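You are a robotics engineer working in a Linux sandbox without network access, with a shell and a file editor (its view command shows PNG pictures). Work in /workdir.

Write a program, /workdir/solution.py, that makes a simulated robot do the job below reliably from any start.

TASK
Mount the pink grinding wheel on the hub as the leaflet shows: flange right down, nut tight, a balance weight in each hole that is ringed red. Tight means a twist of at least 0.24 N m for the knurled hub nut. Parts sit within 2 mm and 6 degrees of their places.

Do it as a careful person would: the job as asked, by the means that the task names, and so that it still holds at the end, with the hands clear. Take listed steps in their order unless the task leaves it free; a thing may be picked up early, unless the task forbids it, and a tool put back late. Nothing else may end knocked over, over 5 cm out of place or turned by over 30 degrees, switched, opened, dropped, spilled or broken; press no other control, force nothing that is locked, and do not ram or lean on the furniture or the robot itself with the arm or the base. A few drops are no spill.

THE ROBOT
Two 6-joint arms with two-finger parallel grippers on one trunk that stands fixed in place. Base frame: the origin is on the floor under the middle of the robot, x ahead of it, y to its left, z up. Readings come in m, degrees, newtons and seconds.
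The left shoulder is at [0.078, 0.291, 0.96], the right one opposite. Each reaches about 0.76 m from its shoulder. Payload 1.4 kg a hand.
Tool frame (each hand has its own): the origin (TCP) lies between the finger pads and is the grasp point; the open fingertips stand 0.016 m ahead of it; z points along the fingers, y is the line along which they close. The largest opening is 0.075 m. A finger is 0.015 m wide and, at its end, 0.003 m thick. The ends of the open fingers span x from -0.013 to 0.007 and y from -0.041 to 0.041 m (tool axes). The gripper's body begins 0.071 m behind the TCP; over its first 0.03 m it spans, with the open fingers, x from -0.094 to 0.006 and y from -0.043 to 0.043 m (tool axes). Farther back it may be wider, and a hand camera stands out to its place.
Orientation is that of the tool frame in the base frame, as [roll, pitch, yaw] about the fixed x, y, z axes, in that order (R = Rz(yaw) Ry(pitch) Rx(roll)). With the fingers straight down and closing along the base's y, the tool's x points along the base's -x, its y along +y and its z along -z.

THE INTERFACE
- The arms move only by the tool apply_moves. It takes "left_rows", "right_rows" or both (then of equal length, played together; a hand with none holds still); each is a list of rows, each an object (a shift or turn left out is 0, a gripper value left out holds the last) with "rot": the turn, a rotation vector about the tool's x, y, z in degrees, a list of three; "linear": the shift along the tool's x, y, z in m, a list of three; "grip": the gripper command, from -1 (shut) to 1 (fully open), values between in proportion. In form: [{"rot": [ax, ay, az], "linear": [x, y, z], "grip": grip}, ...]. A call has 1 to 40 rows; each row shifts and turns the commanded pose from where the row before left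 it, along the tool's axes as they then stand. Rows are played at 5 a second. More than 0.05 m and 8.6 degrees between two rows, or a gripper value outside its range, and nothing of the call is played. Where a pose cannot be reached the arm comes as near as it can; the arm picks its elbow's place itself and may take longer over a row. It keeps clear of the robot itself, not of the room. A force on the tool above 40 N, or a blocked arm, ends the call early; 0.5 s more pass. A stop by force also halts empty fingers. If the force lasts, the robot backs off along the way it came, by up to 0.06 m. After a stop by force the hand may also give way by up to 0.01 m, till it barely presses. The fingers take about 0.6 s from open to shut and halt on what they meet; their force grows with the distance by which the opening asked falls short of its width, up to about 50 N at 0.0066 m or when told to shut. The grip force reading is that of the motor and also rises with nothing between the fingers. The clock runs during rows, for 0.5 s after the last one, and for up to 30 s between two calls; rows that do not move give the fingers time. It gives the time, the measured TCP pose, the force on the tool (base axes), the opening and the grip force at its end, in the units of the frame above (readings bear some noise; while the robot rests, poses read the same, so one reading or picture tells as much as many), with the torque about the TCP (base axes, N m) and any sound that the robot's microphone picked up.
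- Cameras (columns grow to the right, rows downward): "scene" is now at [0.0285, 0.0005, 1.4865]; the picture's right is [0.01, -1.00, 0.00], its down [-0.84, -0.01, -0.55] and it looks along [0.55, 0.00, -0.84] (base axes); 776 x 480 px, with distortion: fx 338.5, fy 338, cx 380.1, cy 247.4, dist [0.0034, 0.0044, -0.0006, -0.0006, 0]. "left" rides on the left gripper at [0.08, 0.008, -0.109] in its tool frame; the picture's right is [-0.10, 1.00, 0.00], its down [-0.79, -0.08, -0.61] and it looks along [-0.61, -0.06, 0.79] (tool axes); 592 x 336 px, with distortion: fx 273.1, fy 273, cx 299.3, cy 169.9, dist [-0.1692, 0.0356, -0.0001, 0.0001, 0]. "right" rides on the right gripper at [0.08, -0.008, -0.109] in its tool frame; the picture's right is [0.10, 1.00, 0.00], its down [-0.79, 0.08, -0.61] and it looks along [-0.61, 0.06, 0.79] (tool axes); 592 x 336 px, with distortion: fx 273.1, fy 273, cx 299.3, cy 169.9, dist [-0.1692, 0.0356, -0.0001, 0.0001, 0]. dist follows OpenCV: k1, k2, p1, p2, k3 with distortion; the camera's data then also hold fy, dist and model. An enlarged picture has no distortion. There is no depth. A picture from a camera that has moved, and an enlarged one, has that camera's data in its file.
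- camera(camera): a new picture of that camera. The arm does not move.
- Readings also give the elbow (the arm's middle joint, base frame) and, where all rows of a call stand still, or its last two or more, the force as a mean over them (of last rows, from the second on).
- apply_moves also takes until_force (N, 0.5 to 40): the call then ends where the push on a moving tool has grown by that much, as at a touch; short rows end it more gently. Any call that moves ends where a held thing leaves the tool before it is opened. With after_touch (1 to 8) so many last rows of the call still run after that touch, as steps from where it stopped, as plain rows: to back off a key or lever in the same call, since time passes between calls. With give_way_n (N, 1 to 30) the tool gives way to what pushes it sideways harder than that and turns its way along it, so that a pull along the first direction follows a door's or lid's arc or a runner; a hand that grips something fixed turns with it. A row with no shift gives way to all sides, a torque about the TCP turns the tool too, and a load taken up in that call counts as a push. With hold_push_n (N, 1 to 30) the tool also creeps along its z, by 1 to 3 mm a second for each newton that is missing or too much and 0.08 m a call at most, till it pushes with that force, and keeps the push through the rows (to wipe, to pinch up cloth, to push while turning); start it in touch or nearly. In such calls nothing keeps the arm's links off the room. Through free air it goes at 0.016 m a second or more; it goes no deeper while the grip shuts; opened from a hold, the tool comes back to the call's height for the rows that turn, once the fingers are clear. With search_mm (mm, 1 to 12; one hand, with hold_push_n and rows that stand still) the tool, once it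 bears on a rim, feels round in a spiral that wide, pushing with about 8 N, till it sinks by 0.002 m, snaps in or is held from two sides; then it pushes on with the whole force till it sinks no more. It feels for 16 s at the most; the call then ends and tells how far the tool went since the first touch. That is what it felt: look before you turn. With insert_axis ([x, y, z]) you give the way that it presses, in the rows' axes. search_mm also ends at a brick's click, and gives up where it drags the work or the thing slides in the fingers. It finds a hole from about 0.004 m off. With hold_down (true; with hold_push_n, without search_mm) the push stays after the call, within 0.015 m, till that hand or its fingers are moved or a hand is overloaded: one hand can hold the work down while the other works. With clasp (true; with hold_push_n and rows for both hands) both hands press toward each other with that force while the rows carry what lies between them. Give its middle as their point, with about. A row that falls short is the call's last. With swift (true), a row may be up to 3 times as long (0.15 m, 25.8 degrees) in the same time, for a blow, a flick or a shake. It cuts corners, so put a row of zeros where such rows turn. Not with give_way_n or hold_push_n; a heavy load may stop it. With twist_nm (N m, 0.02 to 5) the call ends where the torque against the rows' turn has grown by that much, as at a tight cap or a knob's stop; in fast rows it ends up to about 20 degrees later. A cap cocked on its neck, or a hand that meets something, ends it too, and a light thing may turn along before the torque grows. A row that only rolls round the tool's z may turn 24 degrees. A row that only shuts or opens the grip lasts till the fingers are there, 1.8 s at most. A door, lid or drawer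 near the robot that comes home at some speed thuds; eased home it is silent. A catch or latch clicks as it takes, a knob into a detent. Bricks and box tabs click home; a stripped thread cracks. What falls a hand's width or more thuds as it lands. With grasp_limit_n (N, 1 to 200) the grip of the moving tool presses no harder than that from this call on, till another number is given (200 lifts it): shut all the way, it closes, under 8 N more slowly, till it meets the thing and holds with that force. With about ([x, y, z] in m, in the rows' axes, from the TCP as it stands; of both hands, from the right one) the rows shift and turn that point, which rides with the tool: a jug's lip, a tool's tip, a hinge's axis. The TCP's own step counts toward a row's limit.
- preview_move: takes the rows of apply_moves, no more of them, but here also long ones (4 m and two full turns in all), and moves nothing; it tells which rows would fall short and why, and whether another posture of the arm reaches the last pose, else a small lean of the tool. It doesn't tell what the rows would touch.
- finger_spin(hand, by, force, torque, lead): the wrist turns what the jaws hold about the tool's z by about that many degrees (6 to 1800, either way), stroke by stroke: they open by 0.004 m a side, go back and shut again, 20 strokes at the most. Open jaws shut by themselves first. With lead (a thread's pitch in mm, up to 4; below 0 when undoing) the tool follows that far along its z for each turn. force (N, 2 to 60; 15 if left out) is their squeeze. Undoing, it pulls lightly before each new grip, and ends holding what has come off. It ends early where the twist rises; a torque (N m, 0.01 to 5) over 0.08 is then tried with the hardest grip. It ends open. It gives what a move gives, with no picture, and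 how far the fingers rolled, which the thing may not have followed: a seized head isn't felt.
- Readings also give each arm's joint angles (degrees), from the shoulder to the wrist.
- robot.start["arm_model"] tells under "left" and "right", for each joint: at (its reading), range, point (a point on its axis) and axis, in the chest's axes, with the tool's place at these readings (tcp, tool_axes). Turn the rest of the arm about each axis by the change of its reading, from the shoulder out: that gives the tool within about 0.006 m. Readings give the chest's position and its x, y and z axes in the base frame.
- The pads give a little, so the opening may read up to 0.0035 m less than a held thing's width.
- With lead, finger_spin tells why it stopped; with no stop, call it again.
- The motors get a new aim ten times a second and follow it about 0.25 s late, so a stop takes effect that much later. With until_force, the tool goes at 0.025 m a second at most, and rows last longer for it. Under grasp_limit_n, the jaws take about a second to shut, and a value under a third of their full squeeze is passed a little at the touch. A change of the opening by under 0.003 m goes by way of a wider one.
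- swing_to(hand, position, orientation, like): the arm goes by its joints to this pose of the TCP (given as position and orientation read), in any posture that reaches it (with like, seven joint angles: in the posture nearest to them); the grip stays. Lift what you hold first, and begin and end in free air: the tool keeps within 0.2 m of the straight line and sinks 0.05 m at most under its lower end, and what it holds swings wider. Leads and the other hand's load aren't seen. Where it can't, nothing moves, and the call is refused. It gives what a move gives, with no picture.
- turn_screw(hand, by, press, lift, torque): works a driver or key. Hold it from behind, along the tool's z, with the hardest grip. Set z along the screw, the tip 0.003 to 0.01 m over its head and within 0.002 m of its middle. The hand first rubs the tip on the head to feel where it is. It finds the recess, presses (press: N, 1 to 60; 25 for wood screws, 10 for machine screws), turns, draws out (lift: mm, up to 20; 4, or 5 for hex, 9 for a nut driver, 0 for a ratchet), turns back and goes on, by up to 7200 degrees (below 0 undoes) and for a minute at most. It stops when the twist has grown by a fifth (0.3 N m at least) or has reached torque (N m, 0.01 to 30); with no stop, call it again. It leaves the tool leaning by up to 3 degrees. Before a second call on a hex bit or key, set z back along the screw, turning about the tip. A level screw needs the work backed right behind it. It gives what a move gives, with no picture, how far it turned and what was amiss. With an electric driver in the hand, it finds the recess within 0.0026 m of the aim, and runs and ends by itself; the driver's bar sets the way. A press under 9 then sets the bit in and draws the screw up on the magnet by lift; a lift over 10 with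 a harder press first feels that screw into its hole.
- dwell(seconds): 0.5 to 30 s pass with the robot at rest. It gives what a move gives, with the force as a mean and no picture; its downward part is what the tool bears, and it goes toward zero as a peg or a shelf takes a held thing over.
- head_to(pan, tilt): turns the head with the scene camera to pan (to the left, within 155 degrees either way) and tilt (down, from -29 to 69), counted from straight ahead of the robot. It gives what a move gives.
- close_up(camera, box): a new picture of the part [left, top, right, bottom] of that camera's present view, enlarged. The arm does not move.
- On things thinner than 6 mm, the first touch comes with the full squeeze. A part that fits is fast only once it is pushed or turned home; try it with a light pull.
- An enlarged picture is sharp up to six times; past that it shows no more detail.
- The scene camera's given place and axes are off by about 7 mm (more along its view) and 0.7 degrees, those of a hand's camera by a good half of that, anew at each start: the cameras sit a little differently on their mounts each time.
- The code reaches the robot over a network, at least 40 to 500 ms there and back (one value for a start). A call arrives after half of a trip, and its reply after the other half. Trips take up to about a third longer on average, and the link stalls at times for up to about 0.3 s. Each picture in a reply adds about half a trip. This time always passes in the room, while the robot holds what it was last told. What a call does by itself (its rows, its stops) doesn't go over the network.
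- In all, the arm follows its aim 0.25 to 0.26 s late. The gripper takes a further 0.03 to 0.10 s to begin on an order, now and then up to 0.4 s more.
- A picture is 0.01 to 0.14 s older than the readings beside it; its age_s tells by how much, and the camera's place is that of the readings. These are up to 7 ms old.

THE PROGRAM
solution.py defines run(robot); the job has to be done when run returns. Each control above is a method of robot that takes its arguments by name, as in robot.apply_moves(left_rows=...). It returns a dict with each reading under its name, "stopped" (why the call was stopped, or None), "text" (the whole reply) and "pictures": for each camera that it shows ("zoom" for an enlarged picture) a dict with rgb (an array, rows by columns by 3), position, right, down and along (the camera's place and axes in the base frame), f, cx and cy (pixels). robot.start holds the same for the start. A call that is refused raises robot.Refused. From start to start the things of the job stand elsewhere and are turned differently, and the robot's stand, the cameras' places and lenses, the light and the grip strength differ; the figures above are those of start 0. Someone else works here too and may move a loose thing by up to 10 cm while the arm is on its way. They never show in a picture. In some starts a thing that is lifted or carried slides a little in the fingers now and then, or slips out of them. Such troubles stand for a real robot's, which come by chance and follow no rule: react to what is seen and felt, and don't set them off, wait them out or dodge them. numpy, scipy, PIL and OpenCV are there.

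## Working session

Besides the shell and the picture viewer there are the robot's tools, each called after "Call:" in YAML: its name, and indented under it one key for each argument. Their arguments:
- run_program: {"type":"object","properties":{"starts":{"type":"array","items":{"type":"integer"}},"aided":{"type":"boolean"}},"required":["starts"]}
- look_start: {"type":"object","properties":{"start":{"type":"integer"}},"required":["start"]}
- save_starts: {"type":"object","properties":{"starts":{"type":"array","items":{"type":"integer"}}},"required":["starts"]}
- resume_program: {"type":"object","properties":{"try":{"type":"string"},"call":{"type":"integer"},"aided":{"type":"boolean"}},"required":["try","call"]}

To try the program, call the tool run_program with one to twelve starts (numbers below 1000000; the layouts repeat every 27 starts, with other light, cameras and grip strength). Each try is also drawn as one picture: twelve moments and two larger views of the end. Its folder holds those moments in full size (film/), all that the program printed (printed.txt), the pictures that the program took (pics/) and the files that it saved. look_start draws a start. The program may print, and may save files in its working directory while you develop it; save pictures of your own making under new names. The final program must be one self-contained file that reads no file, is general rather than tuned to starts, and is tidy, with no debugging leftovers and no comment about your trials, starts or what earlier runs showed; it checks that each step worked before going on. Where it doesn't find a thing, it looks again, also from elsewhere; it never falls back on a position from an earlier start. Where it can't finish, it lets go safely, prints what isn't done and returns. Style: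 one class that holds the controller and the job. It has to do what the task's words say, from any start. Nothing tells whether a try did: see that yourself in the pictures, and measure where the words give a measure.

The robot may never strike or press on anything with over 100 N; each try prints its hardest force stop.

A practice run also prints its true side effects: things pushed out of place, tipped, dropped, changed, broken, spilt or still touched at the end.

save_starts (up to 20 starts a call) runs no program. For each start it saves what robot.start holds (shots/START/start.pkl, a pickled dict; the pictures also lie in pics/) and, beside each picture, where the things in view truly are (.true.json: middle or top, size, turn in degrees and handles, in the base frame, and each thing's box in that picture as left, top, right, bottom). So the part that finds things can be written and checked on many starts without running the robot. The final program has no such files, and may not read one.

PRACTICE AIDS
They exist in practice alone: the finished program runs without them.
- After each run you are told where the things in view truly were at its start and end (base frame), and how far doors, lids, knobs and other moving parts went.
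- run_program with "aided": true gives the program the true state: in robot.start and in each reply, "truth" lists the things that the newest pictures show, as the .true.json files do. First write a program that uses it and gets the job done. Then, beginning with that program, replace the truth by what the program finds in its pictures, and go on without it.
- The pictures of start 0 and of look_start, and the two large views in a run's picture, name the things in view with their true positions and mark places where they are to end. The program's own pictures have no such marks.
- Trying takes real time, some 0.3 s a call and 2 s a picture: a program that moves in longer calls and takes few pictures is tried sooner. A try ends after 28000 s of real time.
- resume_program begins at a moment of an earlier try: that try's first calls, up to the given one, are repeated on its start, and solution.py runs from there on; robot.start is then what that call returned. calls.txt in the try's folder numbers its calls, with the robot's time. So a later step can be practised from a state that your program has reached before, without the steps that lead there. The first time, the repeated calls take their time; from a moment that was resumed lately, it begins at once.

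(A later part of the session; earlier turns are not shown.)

View /tmp/a.png

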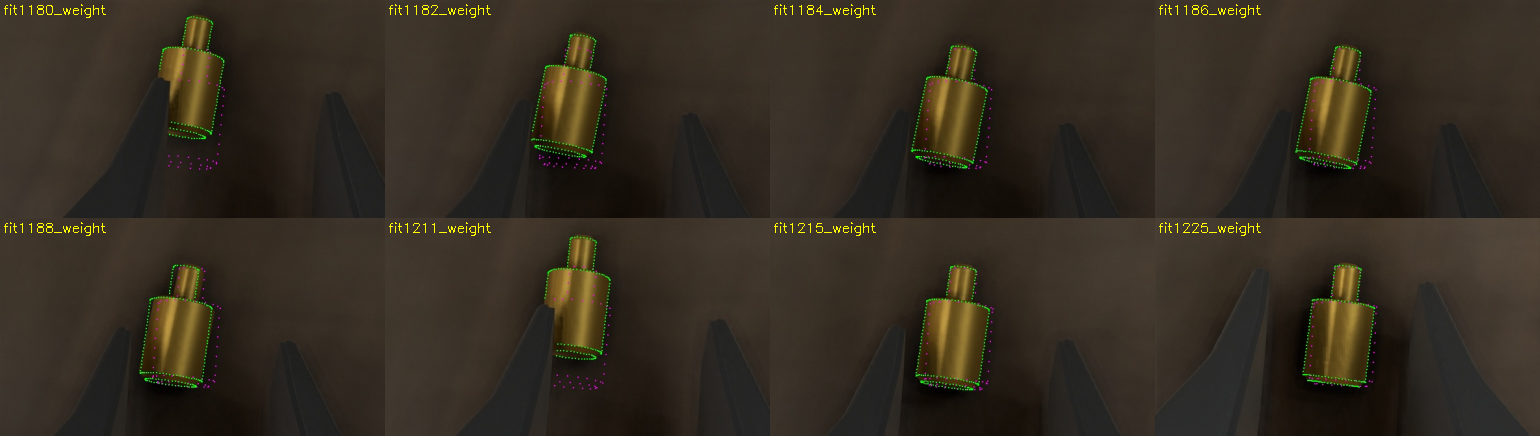

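```bash
cd /workdir; d=runs/049_start53; grep -E 'follow r|work_in' $d/log.txt | sed 's/  */ /g; s/\[ /[/g; s/ \]/]/g; s/ t[0-9.]*\]//' | cut -c1-190 | head -24; echo; grep 'follow r' runs/042_start53/log.txt | sed 's/  */ /g; s/\[ /[/g; s/ \]/]/g; s/ t[0-9.]*\]//' | awk 'substr($1,2)+0<1140' | cut -c1-190 | tail -12
```

```text
[1145 follow r 1 [32. 54. 74. 72. 8. -17.] err [0.71 -0.15 2.67 -1.35 0.69 1.09] bias [-0. 0.6 -0.8 -0. -0.1 0.3] lag [0.2 1.7 1.7 0.8 0.6 1.2]
[1148 follow r 1 [32. 55. 75. 70. 7. -18.] err [0.27 0.04 1.52 -0.05 0.59 -0.04] bias [-0. 0.6 -1.3 0. -0.2 0.3] lag [0.2 1.7 0.9 0.8 0.8 1.1]
[1152 follow r 1 [31. 56. 80. 63. 7. -18.] err [0.36 0.01 0.28 -0.19 0.34 -0.42] bias [-0.1 0.6 -1.3 0. -0.2 0.4] lag [0.3 1.7 0.8 0.7 0.8 1.]
[1157 follow r 2 [31. 50. 78. 70. 7. -19.] err [-0.19 0.46 0.02 -0.9 -0.05 -0.06] bias [-0.1 0.4 -1.3 0.5 -0.2 0.4] lag [0.3 1.9 0.8 1. 0.8 1.]
[1158 follow r 2 [45. 44. 88. 58. 19. -65.] err [-0.32 0.07 0.1 0.14 -0.23 0.07] bias [0.1 0.4 -1.3 0.4 -0.1 0.3] lag [0.5 1.9 0.8 1.1 0.9 1.]
[1159 follow r 2 [45. 49. 90. 51. 19. -65.] err [-0.29 0.11 -0.07 0.2 0.1 0.14] bias [0.1 0.3 -1.3 0.3 -0.1 0.3] lag [0.5 1.9 0.8 1.2 0.8 1.]
[1160 work_in () got [0.08 2.32 0.26 -2.15 0.66 -0.09] lead [0.21 -0.41 -0.01 -0.25 -0.76 -0.05]
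[1161 work_in () got [0.06 0.27 -0.15 -0.06 0.64 -0.03] lead [0.15 0.3 0.15 -1.18 -1.4 -0.02]
[1165 follow r 1 [47. 48. 89. 54. 21. -63.] err [0.04 -0.68 1.98 -0.79 0.2 -0.36] bias [-0. 0.3 -0.8 0.3 0. 0.1] lag [0.4 1.6 1.7 1.5 0.8 1.2]
[1166 follow r 1 [-50. -5. 83. 81. 0. -0.] err [0.21 0.18 -2.11 0.83 0.2 -0.25] bias [-0.1 0.2 -0.2 0.1 -0.1 0.2] lag [0.6 1.7 0.6 1.1 0.9 1.3]
[1174 follow r 2 [52. 63. 67. 75. 35. -53.] err [0.4 -0.79 2.76 -1.23 0.3 -0.29] bias [-0.3 0.6 -1. 0.6 -0.2 0.3] lag [0.3 2.1 2.1 0.4 0.8 1.1]
[1177 follow r 1 [52. 65. 66. 74. 34. -52.] err [-0.05 -0.06 -0.04 0.48 0.27 0.3] bias [-0.3 0.6 -1. 0.5 -0.2 0.2] lag [0.3 2.1 2.1 0.6 0.8 1.]
[1179 follow r 1 [51. 66. 73. 68. 36. -54.] err [1.03 -0.38 1.19 2.48 1.46 0.43] bias [-0.6 0.6 -1.3 -0.1 -0.6 0.1] lag [0.9 2.1 1.5 1.7 0.2 1.2]
[1181 follow r 1 [49. 65. 73. 66. 34. -55.] err [0.44 -0.48 0.22 1.74 -1.06 -0.87] bias [-0.7 0.6 -1.3 -0.5 -0.3 0.1] lag [1. 2.1 1.5 2.4 0.2 1.2]
[1183 follow r 1 [49. 65. 73. 66. 34. -55.] err [0.58 -0.51 -0.16 1.59 -0.98 -0.19] bias [-0.8 0.6 -1.3 -0.7 -0.1 0.1] lag [1.1 2.2 1.5 2.9 0.5 1.2]
[1185 follow r 1 [49. 65. 73. 66. 34. -55.] err [0.58 -0.57 0.05 1.21 -0.83 -0.21] bias [-0.9 0.7 -1.3 -0.9 0. 0.1] lag [1.2 2.3 1.5 3. 0.7 1.2]
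[1187 follow r 1 [49. 65. 73. 66. 34. -56.] err [0.52 -0.5 -0.11 1.17 -0.79 -0.37] bias [-0.9 0.7 -1.3 -1. 0.1 0.1] lag [1.3 2.4 1.5 3. 0.8 1.2]
[1190 follow r 1 [51. 64. 67. 73. 34. -53.] err [-0.25 -0.53 0.63 -1.08 0.58 -0.13] bias [-0.8 1. -1.3 -0.6 -0.1 0.1] lag [1.4 2.1 1.9 3. 1.1 1.3]
[1191 follow r 2 [-52. -4. 83. 82. -0. -1.] err [-1.97 0.71 -2.09 1.57 -0.12 -0.64] bias [-0.2 0.7 -0.5 -1. -0. 0.3] lag [0.4 2.5 3. 2.2 1. 1.6]
[1199 follow r 1 [49. 69. 57. 82. 32. -48.] err [0.19 0.27 2.02 -1.33 0.21 -0.59] bias [-0.2 0.6 -1.3 -0.7 -0.1 0.6] lag [0.3 2.4 3. 2.9 0.9 1.3]
[1202 follow r 1 [49. 70. 60. 77. 32. -47.] err [-0.2 0.32 2.21 -3. 0.03 0.52] bias [-0.2 0.6 -1.3 0.6 -0.1 0.4] lag [0.3 2.3 2. 1.5 0.9 1.1]
[1204 follow r 1 [49. 70. 58. 79. 32. -47.] err [0.02 0.1 0.74 -0.79 -0. 0.] bias [-0.2 0.6 -1.3 0.9 -0.1 0.4] lag [0.3 2.3 2.3 1.8 0.9 1.1]
[1208 follow r 1 [49. 69. 58. 79. 33. -47.] err [0.01 -0.17 0.54 -0.74 0.31 -0.03] bias [-0.2 0.6 -1.3 1.1 -0.1 0.4] lag [0.3 2.3 2.3 1.5 0.9 1.1]
[1210 follow r 1 [49. 69. 66. 74. 34. -49.] err [1.19 -0.45 1.37 2.03 1.06 0.17] bias [-0.7 0.6 -1.3 0.6 -0.5 0.3] lag [0.9 2.3 1.6 2.3 0.4 1.2]

[646 follow r 1 [21. 72. 83. -59. -47. 83.] err [-0.14 0.02 -0.02 -0.66 -0.21 0.27] bias [0.1 0.5 -1.2 1.2 0.6 0.] lag [0.7 2.6 1.3 1.4 1. 1.3]
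[649 follow r 1 [21. 72. 83. -59. -47. 83.] err [-0. -0.09 0.05 -1.14 0. -0.12] bias [0.1 0.5 -1.2 1.3 0.6 0.] lag [0.7 2.6 1.3 1.6 1. 1.3]
[652 follow r 1 [21. 72. 83. -59. -47. 83.] err [0.04 0.01 -0.03 -1.27 0.02 0.1] bias [0.1 0.5 -1.2 1.3 0.6 0.] lag [0.7 2.6 1.3 1.8 1. 1.3]
[655 follow r 1 [21. 72. 83. -58. -47. 83.] err [-0.05 0.03 -0.1 -1.16 -0.16 0.46] bias [0.1 0.5 -1.2 1.3 0.6 -0.1] lag [0.7 2.6 1.3 2. 1. 1.3]
[658 follow r 1 [21. 71. 83. -58. -47. 83.] err [-0.02 -0.07 0.03 -1.08 0.04 -0.01] bias [0.1 0.5 -1.2 1.3 0.6 -0.1] lag [0.7 2.6 1.3 2.2 1. 1.3]
[661 follow r 1 [21. 71. 83. -58. -47. 83.] err [0.06 -0.01 -0.02 -1.24 0.01 0.] bias [0.1 0.5 -1.2 1.3 0.6 -0.1] lag [0.7 2.6 1.3 2.4 1. 1.3]
[710 follow r 1 [21. 70. 84. -57. -48. 84.] err [-0.16 -0.31 0.27 1.84 -0.15 -0.08] bias [0.1 0.6 -1.3 0.5 0.6 -0.1] lag [0.7 2.5 1.3 2. 1. 1.3]
[714 follow r 1 [17. 66. 94. -60. -51. 82.] err [-0.35 -0.71 1.5 -0.48 -0.33 -0.77] bias [0.1 0.3 -0.6 0.2 0.1 0.3] lag [0.5 2.1 0.5 1.8 0.8 1.]
[715 follow r 1 [-49. -5. 84. 81. 0. 0.] err [0.61 -0.39 -1.1 0.79 0.22 0.19] bias [-0. 0.4 -0.2 -0.1 0. 0.3] lag [0.8 1.9 0.2 1.4 0.7 1.1]
[1129 follow r 2 [33. 16. 151. -37. 8. 4.] err [0.11 0.02 -0.27 0.63 -0.46 0.06] bias [-0.1 0.4 -0.1 -0.4 0.2 0.2] lag [0.8 1.9 0.2 1.7 1. 1.]
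[1131 follow r 1 [-51. -6. 85. 80. 0. -1.] err [-0.85 -0.51 0.02 0.39 0.05 -0.89] bias [0.2 0.6 -0.1 -0.5 0.2 0.6] lag [0.3 1.7 0.2 1.5 1. 0.6]
[1139 follow r 1 [30. 43. 89. 57. 5. -19.] err [0.64 -0.19 0.92 -1.03 0.64 1.04] bias [-0. 0.7 -0.5 -0.1 -0.1 0.3] lag [0.2 1.8 0.2 0.9 0.7 1.1]
```

```bash
cd /workdir && ls && ls runs | tail -30 && wc -l src/*.py
```

```text
backup
data
pics
runs
shots
solution.py
src
start0
tools
039_start2
039_start20
039_start21
039_start24
039_start26
039_start8
040_start10
041_start21
041_start4
041_start6
042_start29
042_start30
042_start31
042_start35
042_start39
042_start44
042_start47
042_start48
042_start49
042_start51
042_start52
042_start53
043_start29
043_start31
044_start31
045_start53
046_start30
047_start53
048_start29
049_start53
  137 src/a_geom.py
  219 src/b_vision.py
  123 src/c_arm.py
  340 src/d_class.py
  224 src/e_look.py
   81 src/f_plan.py
  183 src/g_handle.py
   70 src/h_nut.py
   66 src/i_job.py
 1443 total
```

```bash
cd /workdir && cat src/d_class.py
```

```text
# ---------------------------------------------------------------- the job

PARTS = ('wheel', 'flange', 'nut', 'first weight', 'second weight')
# Colour, radius and height of the blob that betrays a part, and how far off its axis that lies.
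CUES = dict(hub=(BLUE, 0.05, 0.02, 0.05), wheel=(BLUE, 0.035, 0.074, 0.05),
            flange=(RED, 0.006, 0.01, 0.04), nut=(BLUE, 0.015, 0.012, 0.015),
            weight=(YELLOW, 0.007, 0.015, 0.012))
CRADLE = shape([(0, [(70, -74), (70, -30)])])    # from the middle of the wheel standing in it
BENCH_HEIGHT = 0.75    # where the search for the hub begins
MATCHED = 0.45    # least share of a shape's edges that counts as seeing it


# By part: the height of its origin above the bench when mounted, the width that is gripped,
# and the openings that go round it and that let go of it.
SEATS = dict(wheel=0.07, flange=0.078, nut=0.1, weight=0.081)
WEIGHTS = dict(wheel=4.2, flange=4.1, nut=0.6, weight=0.2)
WIDTHS = dict(wheel=0.016, flange=0.033, nut=0.031, weight=0.012)
OPENINGS = dict(wheel=0.044, flange=0.052, nut=0.048, weight=0.028)
RELEASES = dict(wheel=0.044, flange=0.046, nut=0.044, weight=0.02)
# The rims that a part passes on its way down: how far above its seat it meets each,
# how far towards the flat it keeps there, and how well it has to be lined up (millimetres).
RIMS = dict(wheel=[(55.3, 0, 2), (15.5, 0, 0.6)], flange=[(39.3, 1.2, 0.8), (21, 0.3, 0.6)],
            nut=[(17.3, 0, 0.5)], weight=[(7, 0, 0.45)])
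PAST = 2.3    # below a rim, where its chamfer ends
# Heights above the seat: where the hand aims, where it may let go, and where a part counts as on.
DEPTHS = dict(wheel=(6, 10, 4), flange=(-4, 2, 2.3), nut=(5, 10.5, 12), weight=(-3, 4, 2.5))
TWIST = 0.38    # newton metres, safely above the 0.24 that count as tight
MOST_TURNS = 12
MOST_TRIES = 8    # for each part


def kind(name):
    return name.split()[-1]


def grasps(name, lying=False):
    """Tool poses in a part's frame, by turn about the part and by lean; the cost of each lean."""
    turns = turn('z', np.arange(0, 360, 2.5 if name == 'wheel' else 7.5)[:, None])
    if name == 'wheel':
        leans = np.arange(-45, 46, 7.5)
        rim = (turns @ shift(-0.044) @ turn('z', leans) @ turn('y', 90) @ turn('z', 90)
               @ shift(0.002, 0, -0.0165))
        return np.vstack([rim, turn('x', 180) @ rim]), (leans / 40) ** 2
    leans = np.arange(-50, 101, 5.0)
    cos, sin = np.cos(np.radians(leans)), np.abs(np.sin(np.radians(leans)))
    # The fingertips' corners keep above the part's foot, and off the bench under a lying part.
    heights = dict(flange=12, nut=3.5, weight=10.5 - lying)[kind(name)] + 6.5 * cos + 7 * sin
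    backs = lying * np.sign(leans) * (4.5 - 6.5 * sin - 7 * np.abs(cos))
    pads = [shift(back / 1000, 0, height / 1000) for back, height in zip(backs, heights)]
    blind = np.exp((leans - 50) / 2) * (name != 'flange')    # the camera sinks to the holes' level
    return turns @ pads @ leaning(0, leans) @ shift(0.002, 0, -0.01), ((leans - 15) / 20) ** 2 + blind


class WheelMounter:
    """Controller and job. A step that fails raises RuntimeError and is tried afresh."""

    def __init__(self, robot):
        self.robot = robot
        self.arms = [self.describe(name) for name in ('left', 'right')]
        self.note(robot.start)
        for arm in self.arms:
            arm.command = inverse(arm, arm.reading)
            arm.lens = as_view(robot.start['pictures'][arm.name], arm.reading)
        self.scene = as_view(robot.start['pictures']['scene'])
        self.shapes = {name: SHAPES[kind(name)] for name in ('hub', *PARTS)}
        self.poses = {}
        self.mounted = []
        self.ringed = []
        self.threaded = self.tight = False    # the nut
        self.bench = BENCH_HEIGHT
        self.cradle = []
        self.clutter = []

    def describe(self, name):
        start = self.robot.start
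        points = np.add(start['arm_model'][name]['point'], start['chest position'])
        return SimpleNamespace(
            name=name, base=np.r_[points[0, :2], points[1, 2]],
            zero=np.zeros(6), stand=np.eye(4), sightings=[],    # true pose against readings
            offset=np.eye(4),    # stand, as corrected by the latest look
            lag=np.array([0.5, 1.2, 1.0, 1.2, 1.3, 1.1]), bias=np.zeros(6),    # see sag and lead
            doubt=np.tile(np.eye(2) * 0.1, (6, 1, 1)),    # covariance of bias and lag
            kick=np.zeros((2, 6)),    # learnt extra for a tap, backwards and forwards
            engaged=False,    # whether the fingers have gone round a part and not yet backed out
            origin=None,    # offset and the part's pose when it was picked up
            held=None, hold=np.eye(4))    # the part in the hand, and its pose in the tool frame

    # ------------------------------------------------------------ moving

    def note(self, reply):
        self.state = reply
        for arm in self.arms:
            arm.reading = shift(*reply[arm.name + '_position'])
            angles = reply[arm.name + '_orientation']
            arm.reading[:3, :3] = Rotation.from_euler('xyz', angles, degrees=True).as_matrix()

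    @staticmethod
    def joints(arm):
        motors = inverse(arm, arm.reading)
        return motors - BACKLASH * np.tanh((arm.command - motors) / 0.15)

    def opening(self, arm):
        return self.state[arm.name + '_grip_width']

    def tool(self, arm, joints=None):
        """Where the tool truly is, now or at the given joint readings."""
        return arm.offset @ forward(arm, (self.joints(arm) if joints is None else joints) + arm.zero)

    def joints_for(self, arm, pose):
        return inverse(arm, inv(arm.offset) @ pose) - arm.zero

    @staticmethod
    def sag(arm, joints, push=0):
        """How far the command has to lie off the joints to hold them there, pushing down so hard."""
        load = (WEIGHTS[kind(arm.held)] if arm.held else 0) - push
        return arm.bias + load * np.degrees(jacobian(arm, joints, arm.hold)[2]) * SOFTNESS

    def nearest_joints(self, arm, pose):
        """Joint angles for a pose; at the arm's limits, its position counts before its turn."""
        def misfit(joints):
            return np.r_[gap(self.tool(arm, joints) @ arm.hold, goal) * (50, 50, 50, 1, 1, 0.5),
                         100 * min(pedestal_gap(arm, joints) - 0.012, 0)]

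        sag = self.sag(arm, self.joints(arm))
        low, high = LOWEST - sag + arm.lag + 1, HIGHEST - sag - arm.lag - 1
        exact, goal = self.joints_for(arm, pose), pose @ arm.hold
        start = np.clip(self.joints(arm) if np.isnan(exact).any() else exact, low, high)
        return least_squares(misfit, start, bounds=(low, high)).x

    def play(self, arm, commands, **options):
        """Sends one row for each of the commanded joint angles; gives why it stopped, if it did."""
        commands = np.vstack([arm.command, np.clip(commands, LOWEST + 0.5, HIGHEST - 0.5)])
        poses = forward(arm, commands)
        steps = [gap(np.eye(4), inv(a) @ b) for a, b in zip(poses, poses[1:])]
        rows = [dict(linear=step[:3].tolist(), rot=np.degrees(step[3:]).tolist()) for step in steps]
        for first in range(0, len(rows), 40):
            options[arm.name + '_rows'] = rows[first:first + 40]
            self.note(self.robot.apply_moves(**options))
            stopped = self.state['stopped'] or 'out of reach' in self.state['text'] and 'out of reach'
            if stopped:
                break
        arm.command = commands[-1]
        lost = arm.held and self.opening(arm) < 0.004 and self.unload(arm)
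        if stopped:
            self.take_command(arm)
        if lost:
            raise RuntimeError(f'the {lost} slipped out of the fingers')
        return stopped

    def take_command(self, arm):
        """After a stop, makes the commanded pose a known one again."""
        joints = self.joints(arm)
        arm.command = np.clip(joints + self.sag(arm, joints), LOWEST + 0.5, HIGHEST - 0.5)
        pose = forward(arm, arm.command)
        angles = Rotation.from_matrix(pose[:3, :3]).as_euler('xyz', degrees=True)
        with suppress(self.robot.Refused):
            self.note(self.robot.swing_to(hand=arm.name, position=pose[:3, 3].tolist(),
                                          orientation=angles.tolist(),
                                          like=self.state[arm.name + '_joint angles']))

    @staticmethod
    def pace(arm, commands, speed):
        """Rows that run the command through the given joint angles at an even pace."""
        commands = np.vstack([arm.command, commands])
        fine = np.vstack([np.linspace(a, b, 12) for a, b in zip(commands, commands[1:])])
        poses = forward(arm, fine)
        steps = np.array([gap(a, b) for a, b in zip(poses, poses[1:])])
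        way = np.maximum(norm(steps[:, :3], axis=1) / 0.035, norm(steps[:, 3:], axis=1) / 0.13)
        way = np.r_[0, np.cumsum(np.maximum(way, np.abs(np.diff(fine, axis=0)).max(1) / 9))]
        marks = np.linspace(0, way[-1], int(way[-1] / speed) + 3)[1:]
        return list(np.transpose([np.interp(marks, way, joint) for joint in fine.T]))

    def lead(self, arm, path):
        """Commands that keep ahead of a path by what friction holds back, and the last ways."""
        commands, ways = [], np.zeros(6)
        for a, b in zip(path, path[1:]):
            ways = np.where(np.abs(b - a) > 0.1, np.sign(b - a), ways)
            commands += [joints + self.sag(arm, joints) + arm.lag * ways for joints in (a, b)]
        return commands, ways

    def follow(self, arm, path, speed=1.0):
        """Takes the joints along a path through free air and leaves them at ease."""
        path = np.vstack([self.joints(arm), path])
        for share in (1, 0.4):
            commands, ways = self.lead(arm, path)
            rows = self.pace(arm, commands, speed * share)
            stopped = self.play(arm, rows + [rows[-1], rows[-1], path[-1] + self.sag(arm, path[-1])])
            if not stopped:
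                return self.learn(arm, path, ways, rows[-1])
            distances = norm(path - self.joints(arm), axis=1)
            leg = (distances[:-1] + distances[1:] - norm(np.diff(path, axis=0), axis=1)).argmin()
            path = np.vstack([self.joints(arm), path[leg + 1:]])
        raise RuntimeError(f'the {arm.name} arm was {stopped}')

    def learn(self, arm, path, ways, command):
        """Updates bias and lag from how far the joints stayed behind at the end of a path."""
        joints = self.joints(arm)
        change = min(0.01 + 0.001 * np.ptp(path, axis=0).sum(), 0.08)
        arm.doubt += np.diag([2 if arm.held else 0.5, 1]) * change
        surprises = command - joints - self.sag(arm, joints) - arm.lag * ways
        for j in np.flatnonzero(ways):
            row, surprise = np.array([1, ways[j]]), surprises[j]
            if ((joints[j] - path[:, j]) * ways[j]).max() < 0.3:    # it never broke loose
                surprise = ways[j] * max(surprise * ways[j] - 0.3, 0)
            gain = arm.doubt[j] @ row / (row @ arm.doubt[j] @ row + 0.03)
            arm.bias[j] = np.clip(arm.bias[j] + gain[0] * surprise, -1.3, 1.3)
            arm.lag[j] = np.clip(arm.lag[j] + gain[1] * surprise, 0.2, 3)
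            arm.doubt[j] -= np.outer(gain, row @ arm.doubt[j])

    def tap(self, arm, step):
        """Moves stuck joints by a fraction of a degree with one short pulse of the command."""
        before, ways = self.joints(arm), np.sign(step)
        side = np.int32(step > 0), np.arange(6)
        rest = before + self.sag(arm, before)
        pulse = ways * (1.4 * arm.lag + arm.kick[side]) + 2.2 * step
        parts = [pulse * group for group in np.repeat(np.eye(2), 3, 1)]    # the wrist goes last
        self.play(arm, [rest] + [rest + on * part for part in parts if part.any() for on in (1, 0, 0)],
                  swift=True)
        missed = (step - self.joints(arm) + before) * ways
        stuck = missed > 0.8 * np.abs(step)
        arm.kick[side] = np.clip(arm.kick[side] + np.clip(1.2 * missed + 0.15 * stuck, -0.4, 0.4),
                                 -1, 2.5)

    def settle(self, arm, goal, across, upward=1.5, angle=2.0, look=None):
        """Brings the held part, or else the tool, within these millimetres and degrees of goal."""
        scale = np.diag(1 / np.r_[np.array([across, across, upward]) / 1000, np.radians([angle] * 3)])
        if arm.held:    # what counts is where a dip will take it
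            scale[:2, 2] = self.dip_step(arm, 1000 / across)[1][:2]
        for count in range(20):
            if look:
                look()
            joints, weighting = self.joints(arm), scale / max(1, count / 10)
            error = weighting @ gap(self.tool(arm) @ arm.hold, goal)
            slopes = weighting @ jacobian(arm, joints + arm.zero, arm.hold)
            step = self.easiest_step(slopes, error, joints + self.sag(arm, joints), arm.lag)
            if np.abs(error).max() < 1 or not step.any():
                break
            if np.abs(step).max() > 1.2:
                self.follow(arm, joints + step * (np.abs(step) > 0.4), 0.4)
            else:
                self.tap(arm, step)
        if np.abs(error[:3]).max() > 4:
            raise RuntimeError(f'the {arm.name} hand does not get into place')

    @staticmethod
    def easiest_step(slopes, error, joints, lag):
        """The joint step that cancels an error with the fewest and the finest joints."""
        options = []
        for used in np.ndindex(*[2] * 6):
            part = slopes * used
            step = np.linalg.solve(part.T @ part + np.eye(6) * 0.05, part.T @ error)
            scatter = norm(part, axis=0) * (ROUGHNESS + 0.15 * np.minimum(np.abs(step), 1))
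            command = joints + step + np.sign(step) * (lag + 0.5)
            if not ((command > HIGHEST) & (step > 0) | (command < LOWEST) & (step < 0)).any():
                left = np.abs(error - part @ step)
                options.append((np.hypot(norm(left), norm(scatter)) + 4 * max(left.max() - 1, 0), step))
        return min(options, key=lambda option: option[0])[1]

    def line(self, arm, pose):
        """Joint angles along the straight line from the tool to a pose."""
        start = self.tool(arm)
        step = gap(start, pose)
        shares = np.linspace(0, 1, int(norm(step[:3]) / 0.04) + 2)[1:]
        return [self.nearest_joints(arm, moved(start, step * share)) for share in shares]

    def straight(self, arm, pose):
        self.follow(arm, self.line(arm, pose), 0.4)

    def dip_step(self, arm, depth):
        """The shoulder's turn that lowers the held part by depth, and the shift that it gives."""
        slope = jacobian(arm, self.joints(arm) + arm.zero, arm.hold)[:3, 1]
        return -depth / slope[2], -depth * slope / slope[2]

    def dip(self, arm, depth):
        """Lowers or lifts by the shoulder alone, so that friction keeps the other joints put."""
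        joints, command = self.joints(arm), arm.command.copy()
        command[1] = (joints + self.sag(arm, joints) + np.sign(depth) * arm.lag)[1]
        command[1] += self.dip_step(arm, depth)[0]
        self.play(arm, self.pace(arm, command, 0.1) + [command])

    def work_in(self, arm, goal, push=0):
        """Presses the held part towards a pose, wiggling the joints so that nothing sticks."""
        start, end = self.joints(arm), self.nearest_joints(arm, goal @ inv(arm.hold))
        rows = np.arange(1, 31)[:, None]
        wiggle = np.sin(2 * np.pi * (rows / (5, 1, 7.5, 6, 6, 5) + (0, 0.25, 0, 0, 0.25, 0.25)))
        fading = np.clip(np.minimum(rows, 30 - rows) / 4, 0, 1)
        self.play(arm, start + (end - start) * np.minimum(rows / 18, 1) + self.sag(arm, end, push)
                  + 1.3 * arm.lag * wiggle * fading)

    def ease(self, arm):
        """Takes all push off the arm where it stands."""
        joints = self.joints(arm)
        self.play(arm, self.pace(arm, joints + self.sag(arm, joints), 0.3))

    def room(self, arm, joints, opening, without, doubt=0):
        """How far the arm and its load stay from all things but one, at each set of joint angles.

        With doubt, points count as that much closer for each metre from the fingers' ends.
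        """
        def slack(points):
            return doubt * np.clip(norm(points, axis=-1) - 0.04, 0, 0.08)

        tools, hand = self.tool(arm, joints), hand_points(opening)
        if arm.held:
            hand = np.vstack([hand, carry(arm.hold, part_points(self.shapes[arm.held]))])
        posts, spikes = [(0, 0, 9, self.bench), PEDESTAL, *self.clutter], []
        for name in self.poses.keys() - {without}:
            posts += posts_of(self.shapes[name], self.poses[name])
            if name not in ('wheel', 'flange'):    # slim enough to get between the hand's points
                spikes += list(carry(self.poses[name], part_points(self.shapes[name])[-24::4]))
        spikes = carry(inv(tools), np.reshape(spikes, (-1, 3)))
        forearm = carry(arm.offset @ forearm_end(arm, joints + arm.zero), FOREARM_POINTS)
        return np.min([clearance(carry(tools, hand), posts, slack(hand)),
                       clearance(forearm, posts, 0.045),
                       (hand_distance(spikes, opening) - slack(spikes)).min(-1, initial=1)], 0)

    def travel(self, arm, goal):
        """Goes to joint angles by the lowest way that keeps hand and load clear of things."""
        start, raises = self.joints(arm), np.array(list(np.ndindex(6, 6)))
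        paths = np.array([[start, start + RAISE * a, goal + RAISE * b, goal] for a, b in raises])
        fine = np.hstack([np.linspace(paths[:, i], paths[:, i + 1], count, axis=1)
                          for i, count in enumerate((5, 30, 5))])
        room = self.room(arm, fine, self.opening(arm), arm.held)
        wanted = np.minimum(room[0, 0] + 0.001 * norm(fine - start, axis=2),
                            room[0, -1] + 0.001 * norm(fine - goal, axis=2))
        best = (1000 * (np.minimum(wanted, 0.04) - room).max(1) + raises.sum(1)).argmin()
        self.follow(arm, paths[best][[False, *(raises[best] > 0), True]], 0.7 if arm.held else 1)

    def park(self, arm):
        aside = np.array([np.sign(arm.base[1]) * 50, -5, 85, 80, 0, 0])
        if np.abs(self.joints(arm) - aside).max() > 8:
            self.travel(arm, aside)
        arm.offset = arm.stand

    def grip(self, arm, opening, force=200):
        """Sets the opening; at zero the fingers shut with at most that force."""
        rows = [dict(grip=min(opening / 0.0375 - 1, 1)), {}]
        self.note(self.robot.apply_moves(**{arm.name + '_rows': rows}, grasp_limit_n=force))
```

```bash
cd /workdir && cat src/g_handle.py
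```

```text
    # ------------------------------------------------------------ handling

    def home_in(self, arm, name, span):
        """Ties the arm to a loose part by a look with its camera."""
        body, pose = self.shapes[name], self.poses[name]
        others = [(self.shapes[other], self.poses[other]) for other in self.poses.keys() - {name}]
        if name == 'wheel' and tilt(pose) > 45:
            others.append((CRADLE, shift(*pose[:3, 3])))
        view = self.zoom_on(arm, body, pose, span)
        seen, matched, _ = locate([view], body, [pose], span, belief(span * 1000, 1.5), others)
        ray = (view['pose'] - seen)[:3, 3]
        if body['mark'] and ray[2] > 0.5 * norm(ray):    # the mark shows from above only
            seen = face_mark(view, body, seen, 3)
        if matched < MATCHED or np.degrees(norm(gap(pose, seen)[3:])) > 12:
            raise RuntimeError(f'the {name} is not where it was')
        arm.offset = shift(*pose[:3, 3] - seen[:3, 3]) @ arm.offset

    def pick(self, arm, name, grasp, span):
        """Grips a part that lies within span of where it was seen, and lifts it."""
        self.grip(arm, 0.075)
        goal, short = [self.tool(arm, self.nearest_joints(arm, self.poses[name] @ grasp @ shift(z=z)))
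                       for z in (0, -0.035)]
        lookout = shift(z=0.02) @ short
        edge_on = name == 'wheel'    # from the grasp itself its face does not show
        if edge_on:
            lookout = shift(z=0.03) @ lookout @ shift(y=0.09 * np.sign(goal[2, 1] - goal[0, 1] / 2))
        look = None if edge_on else lambda: self.home_in(arm, name, 0.008)
        self.travel(arm, self.nearest_joints(arm, lookout))
        self.home_in(arm, name, span)
        self.grip(arm, OPENINGS[kind(name)])
        self.straight(arm, short)
        self.settle(arm, short, 2.5, 5, look=look)
        arm.engaged = True
        self.straight(arm, goal @ shift(z=-0.001))
        self.settle(arm, goal, 1.5 if edge_on else 0.8, look=look)
        self.grip(arm, 0)
        if abs(self.opening(arm) + 0.001 - WIDTHS[kind(name)]) > 0.003:
            raise RuntimeError(f'the fingers missed the {name}')
        arm.held, arm.hold = name, inv(grasp)
        arm.origin = arm.offset, self.poses[name]
        self.lift(arm, self.poses[name][2, 3] + 0.055)

    def lift(self, arm, height):
        """Raises the held part straight up to that height."""
        goal = self.tool(arm) @ arm.hold
        goal[2, 3] = height
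        for _ in range(3):
            if (self.tool(arm) @ arm.hold)[2, 3] < height - 0.008:
                self.straight(arm, goal @ inv(arm.hold))

    def take_bearings(self, arm, span):
        """Ties the arm to the hub by a look at it and at what is on it."""
        body, hub, stack = self.shapes['hub'], self.poses['hub'], ['hub', *self.mounted[:2]]
        # The turn about the hub doesn't always show; this keeps it from drifting.
        arm.offset = hub @ turn('z', -heading(arm.offset) / 5) @ inv(hub) @ arm.offset
        for name in stack[1:]:
            body = stacked(body, self.shapes[name], SEATS[name] * 1000)
        others = [(self.shapes[name], self.tool(arm) @ arm.hold if name == arm.held else pose)
                  for name, pose in self.poses.items() if name not in stack]
        for span in (span, 3 * span):
            views = [self.zoom_on(arm, self.shapes[stack[-1]], self.poses[stack[-1]], span)]
            known, prior = hub, belief(span * 1000, 1)
            seen, matched, _ = locate(views, body, [hub], span, prior, others)
            if 'flange' in stack:    # the wheel has play, so the last word goes to the flange
                known, hidden_by = self.poses['flange'], [*others, (body, seen)]
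                seen = seen @ shift(z=SEATS['flange'])
                seen, _, _ = refine(views, self.shapes['flange'], seen, seen, prior, hidden_by, [3] * 3)
            if matched > MATCHED:
                arm.offset = known @ inv(seen) @ arm.offset
                return
        raise RuntimeError(f'the {arm.name} camera does not find the hub')

    def check_hold(self, arm, span):
        """Finds how the part now lies in the fingers."""
        body, tool = self.shapes[arm.held], self.tool(arm)
        guess = tool @ arm.hold
        others = [(self.shapes[name], self.poses[name]) for name in ('hub', *self.mounted)]
        cameras = [None, arm] if arm.held == 'wheel' else [arm]    # the hand sees the wheel edge on
        for span, swivels in ((span, [0]), (0.02, [-30, -15, 0, 15, 30])):
            views = [self.zoom_on(camera, body, guess, span) for camera in cameras]
            prior = belief((span * 1000, 1.5, span * 1000), (3, 8, 3), tool)
            pose, matched, _ = locate(views, body, tool @ turn('y', swivels) @ arm.hold, span,
                                      prior, others)
            if matched > MATCHED:
                arm.hold = inv(tool) @ pose
                return
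        raise RuntimeError(f'the {arm.held} does not show in the fingers')

    def sight(self, arm):
        """Takes a fresh look at the held part, and at the hub unless the part hides it."""
        with suppress(RuntimeError):
            self.take_bearings(arm, 0.005)
        self.check_hold(arm, 0.005)

    def sunk(self, arm, rim):
        """Millimetres by which the held part is past a rim; at most zero if it is beside it."""
        away = (self.tool(arm) @ arm.hold - rim)[:3, 3] * 1000
        beside = norm(away[:2]) > 2 + 6 * RIMS[kind(arm.held)][0][2]
        return min(-away[2], 0) if beside else -away[2]

    def enter(self, arm, rim, across):
        """Lines the held part up over a rim that it meets in that pose, and lets it past."""
        for _ in range(5):
            above = shift(*(0, 0, -0.001) - self.dip_step(arm, 0.0045)[1]) @ rim
            self.settle(arm, above, across, 2.5, 1.5, lambda: self.sight(arm))
            for depth in (0.012, 0.021, 0.03):    # the shoulder may stick
                self.dip(arm, depth)
                self.sight(arm)
                if self.sunk(arm, rim) > -0.6:
                    break
            for depth, push, mouth in ((0, 2.5, -9), (0.004, 4, 0.7)):
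                if mouth < self.sunk(arm, rim) < PAST:
                    self.work_in(arm, shift(z=-depth) @ self.tool(arm) @ arm.hold, push)
                    self.sight(arm)
            if self.sunk(arm, rim) > PAST:
                return self.ease(arm)
            self.straight(arm, shift(z=0.012) @ self.tool(arm))
        raise RuntimeError(f'the {arm.held} does not go on')

    @staticmethod
    def unload(arm):
        """Forgets the hand's load; gives its name."""
        name, arm.held, arm.hold = arm.held, None, np.eye(4)
        arm.bias, arm.doubt = np.zeros(6), np.tile(np.eye(2) * 0.1, (6, 1, 1))
        return name

    def release(self, arm):
        self.poses[arm.held] = self.tool(arm) @ arm.hold
        self.ease(arm)
        name = self.unload(arm)
        self.ease(arm)
        self.grip(arm, RELEASES[kind(name)])
        self.back_out(arm)

    def back_out(self, arm):
        self.straight(arm, self.tool(arm) @ shift(z=-0.035))
        arm.engaged = False

    def place(self, arm, end):
        """Carries the held part to the hub and lets it down as far as it goes."""
        seat, (aim, enough, _) = self.seat(arm.held), DEPTHS[kind(arm.held)]
        end = shift(*(seat - end)[:3, 3]) @ end
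        rims = [(shift(*self.poses['hub'][:2, 0] * aside / 1000, height / 1000) @ end, across)
                for height, aside, across in RIMS[kind(arm.held)]]
        over = shift(z=0.025) @ rims[0][0] @ inv(arm.hold)
        arm.offset = arm.stand
        self.travel(arm, self.nearest_joints(arm, shift(z=0.03) @ over))
        self.straight(arm, over)
        self.take_bearings(arm, 0.015)
        self.check_hold(arm, 0.015)
        for rim, across in rims:
            self.enter(arm, rim, across)
        for _ in range(3):
            if (self.tool(arm) @ arm.hold - seat)[2, 3] > enough / 1000:
                self.work_in(arm, shift(z=aim / 1000) @ end)
                self.sight(arm)
        self.release(arm)

    def press_home(self, name):
        """Presses on a part that has jammed askew, with a fingertip on either side of the shaft."""
        pose, (options, lean_costs) = self.poses[name], grasps('nut')
        tools = shift(*pose[:3, 3] + (0, 0, 0.018)) @ options
        uphill = np.abs(tools[..., :2, 1] @ pose[:2, 2]) / (norm(pose[:2, 2]) + 0.01)
        costs = self.awkwardness(name, tools, 0.056) + lean_costs - 5 * uphill
        side, i, j = np.unravel_index(costs.argmin(), costs.shape)
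        arm, tool = self.arms[side], tools[i, j]
        self.grip(arm, 0.056)
        self.travel(arm, self.nearest_joints(arm, shift(z=0.06) @ tool))
        self.home_in(arm, name, 0.02)
        self.settle(arm, shift(z=0.05) @ tool, 3, 5)
        self.settle(arm, tool, 3, 3, look=lambda: self.home_in(arm, name, 0.008))
        self.work_in(arm, tool, 5)
        self.straight(arm, shift(z=0.06) @ tool)

    def set_down(self, arm, pose):
        """Puts the held part down on the bench, feeling for it."""
        self.travel(arm, self.nearest_joints(arm, shift(z=0.06) @ pose @ inv(arm.hold)))
        self.straight(arm, shift(z=0.015) @ pose @ inv(arm.hold))
        for depth in (0, 0.007, 0.014, 0.021):
            self.work_in(arm, shift(z=-depth) @ pose)
            if (self.tool(arm) @ arm.hold - pose)[2, 3] > 0.005 - depth:
                break
        self.release(arm)
```

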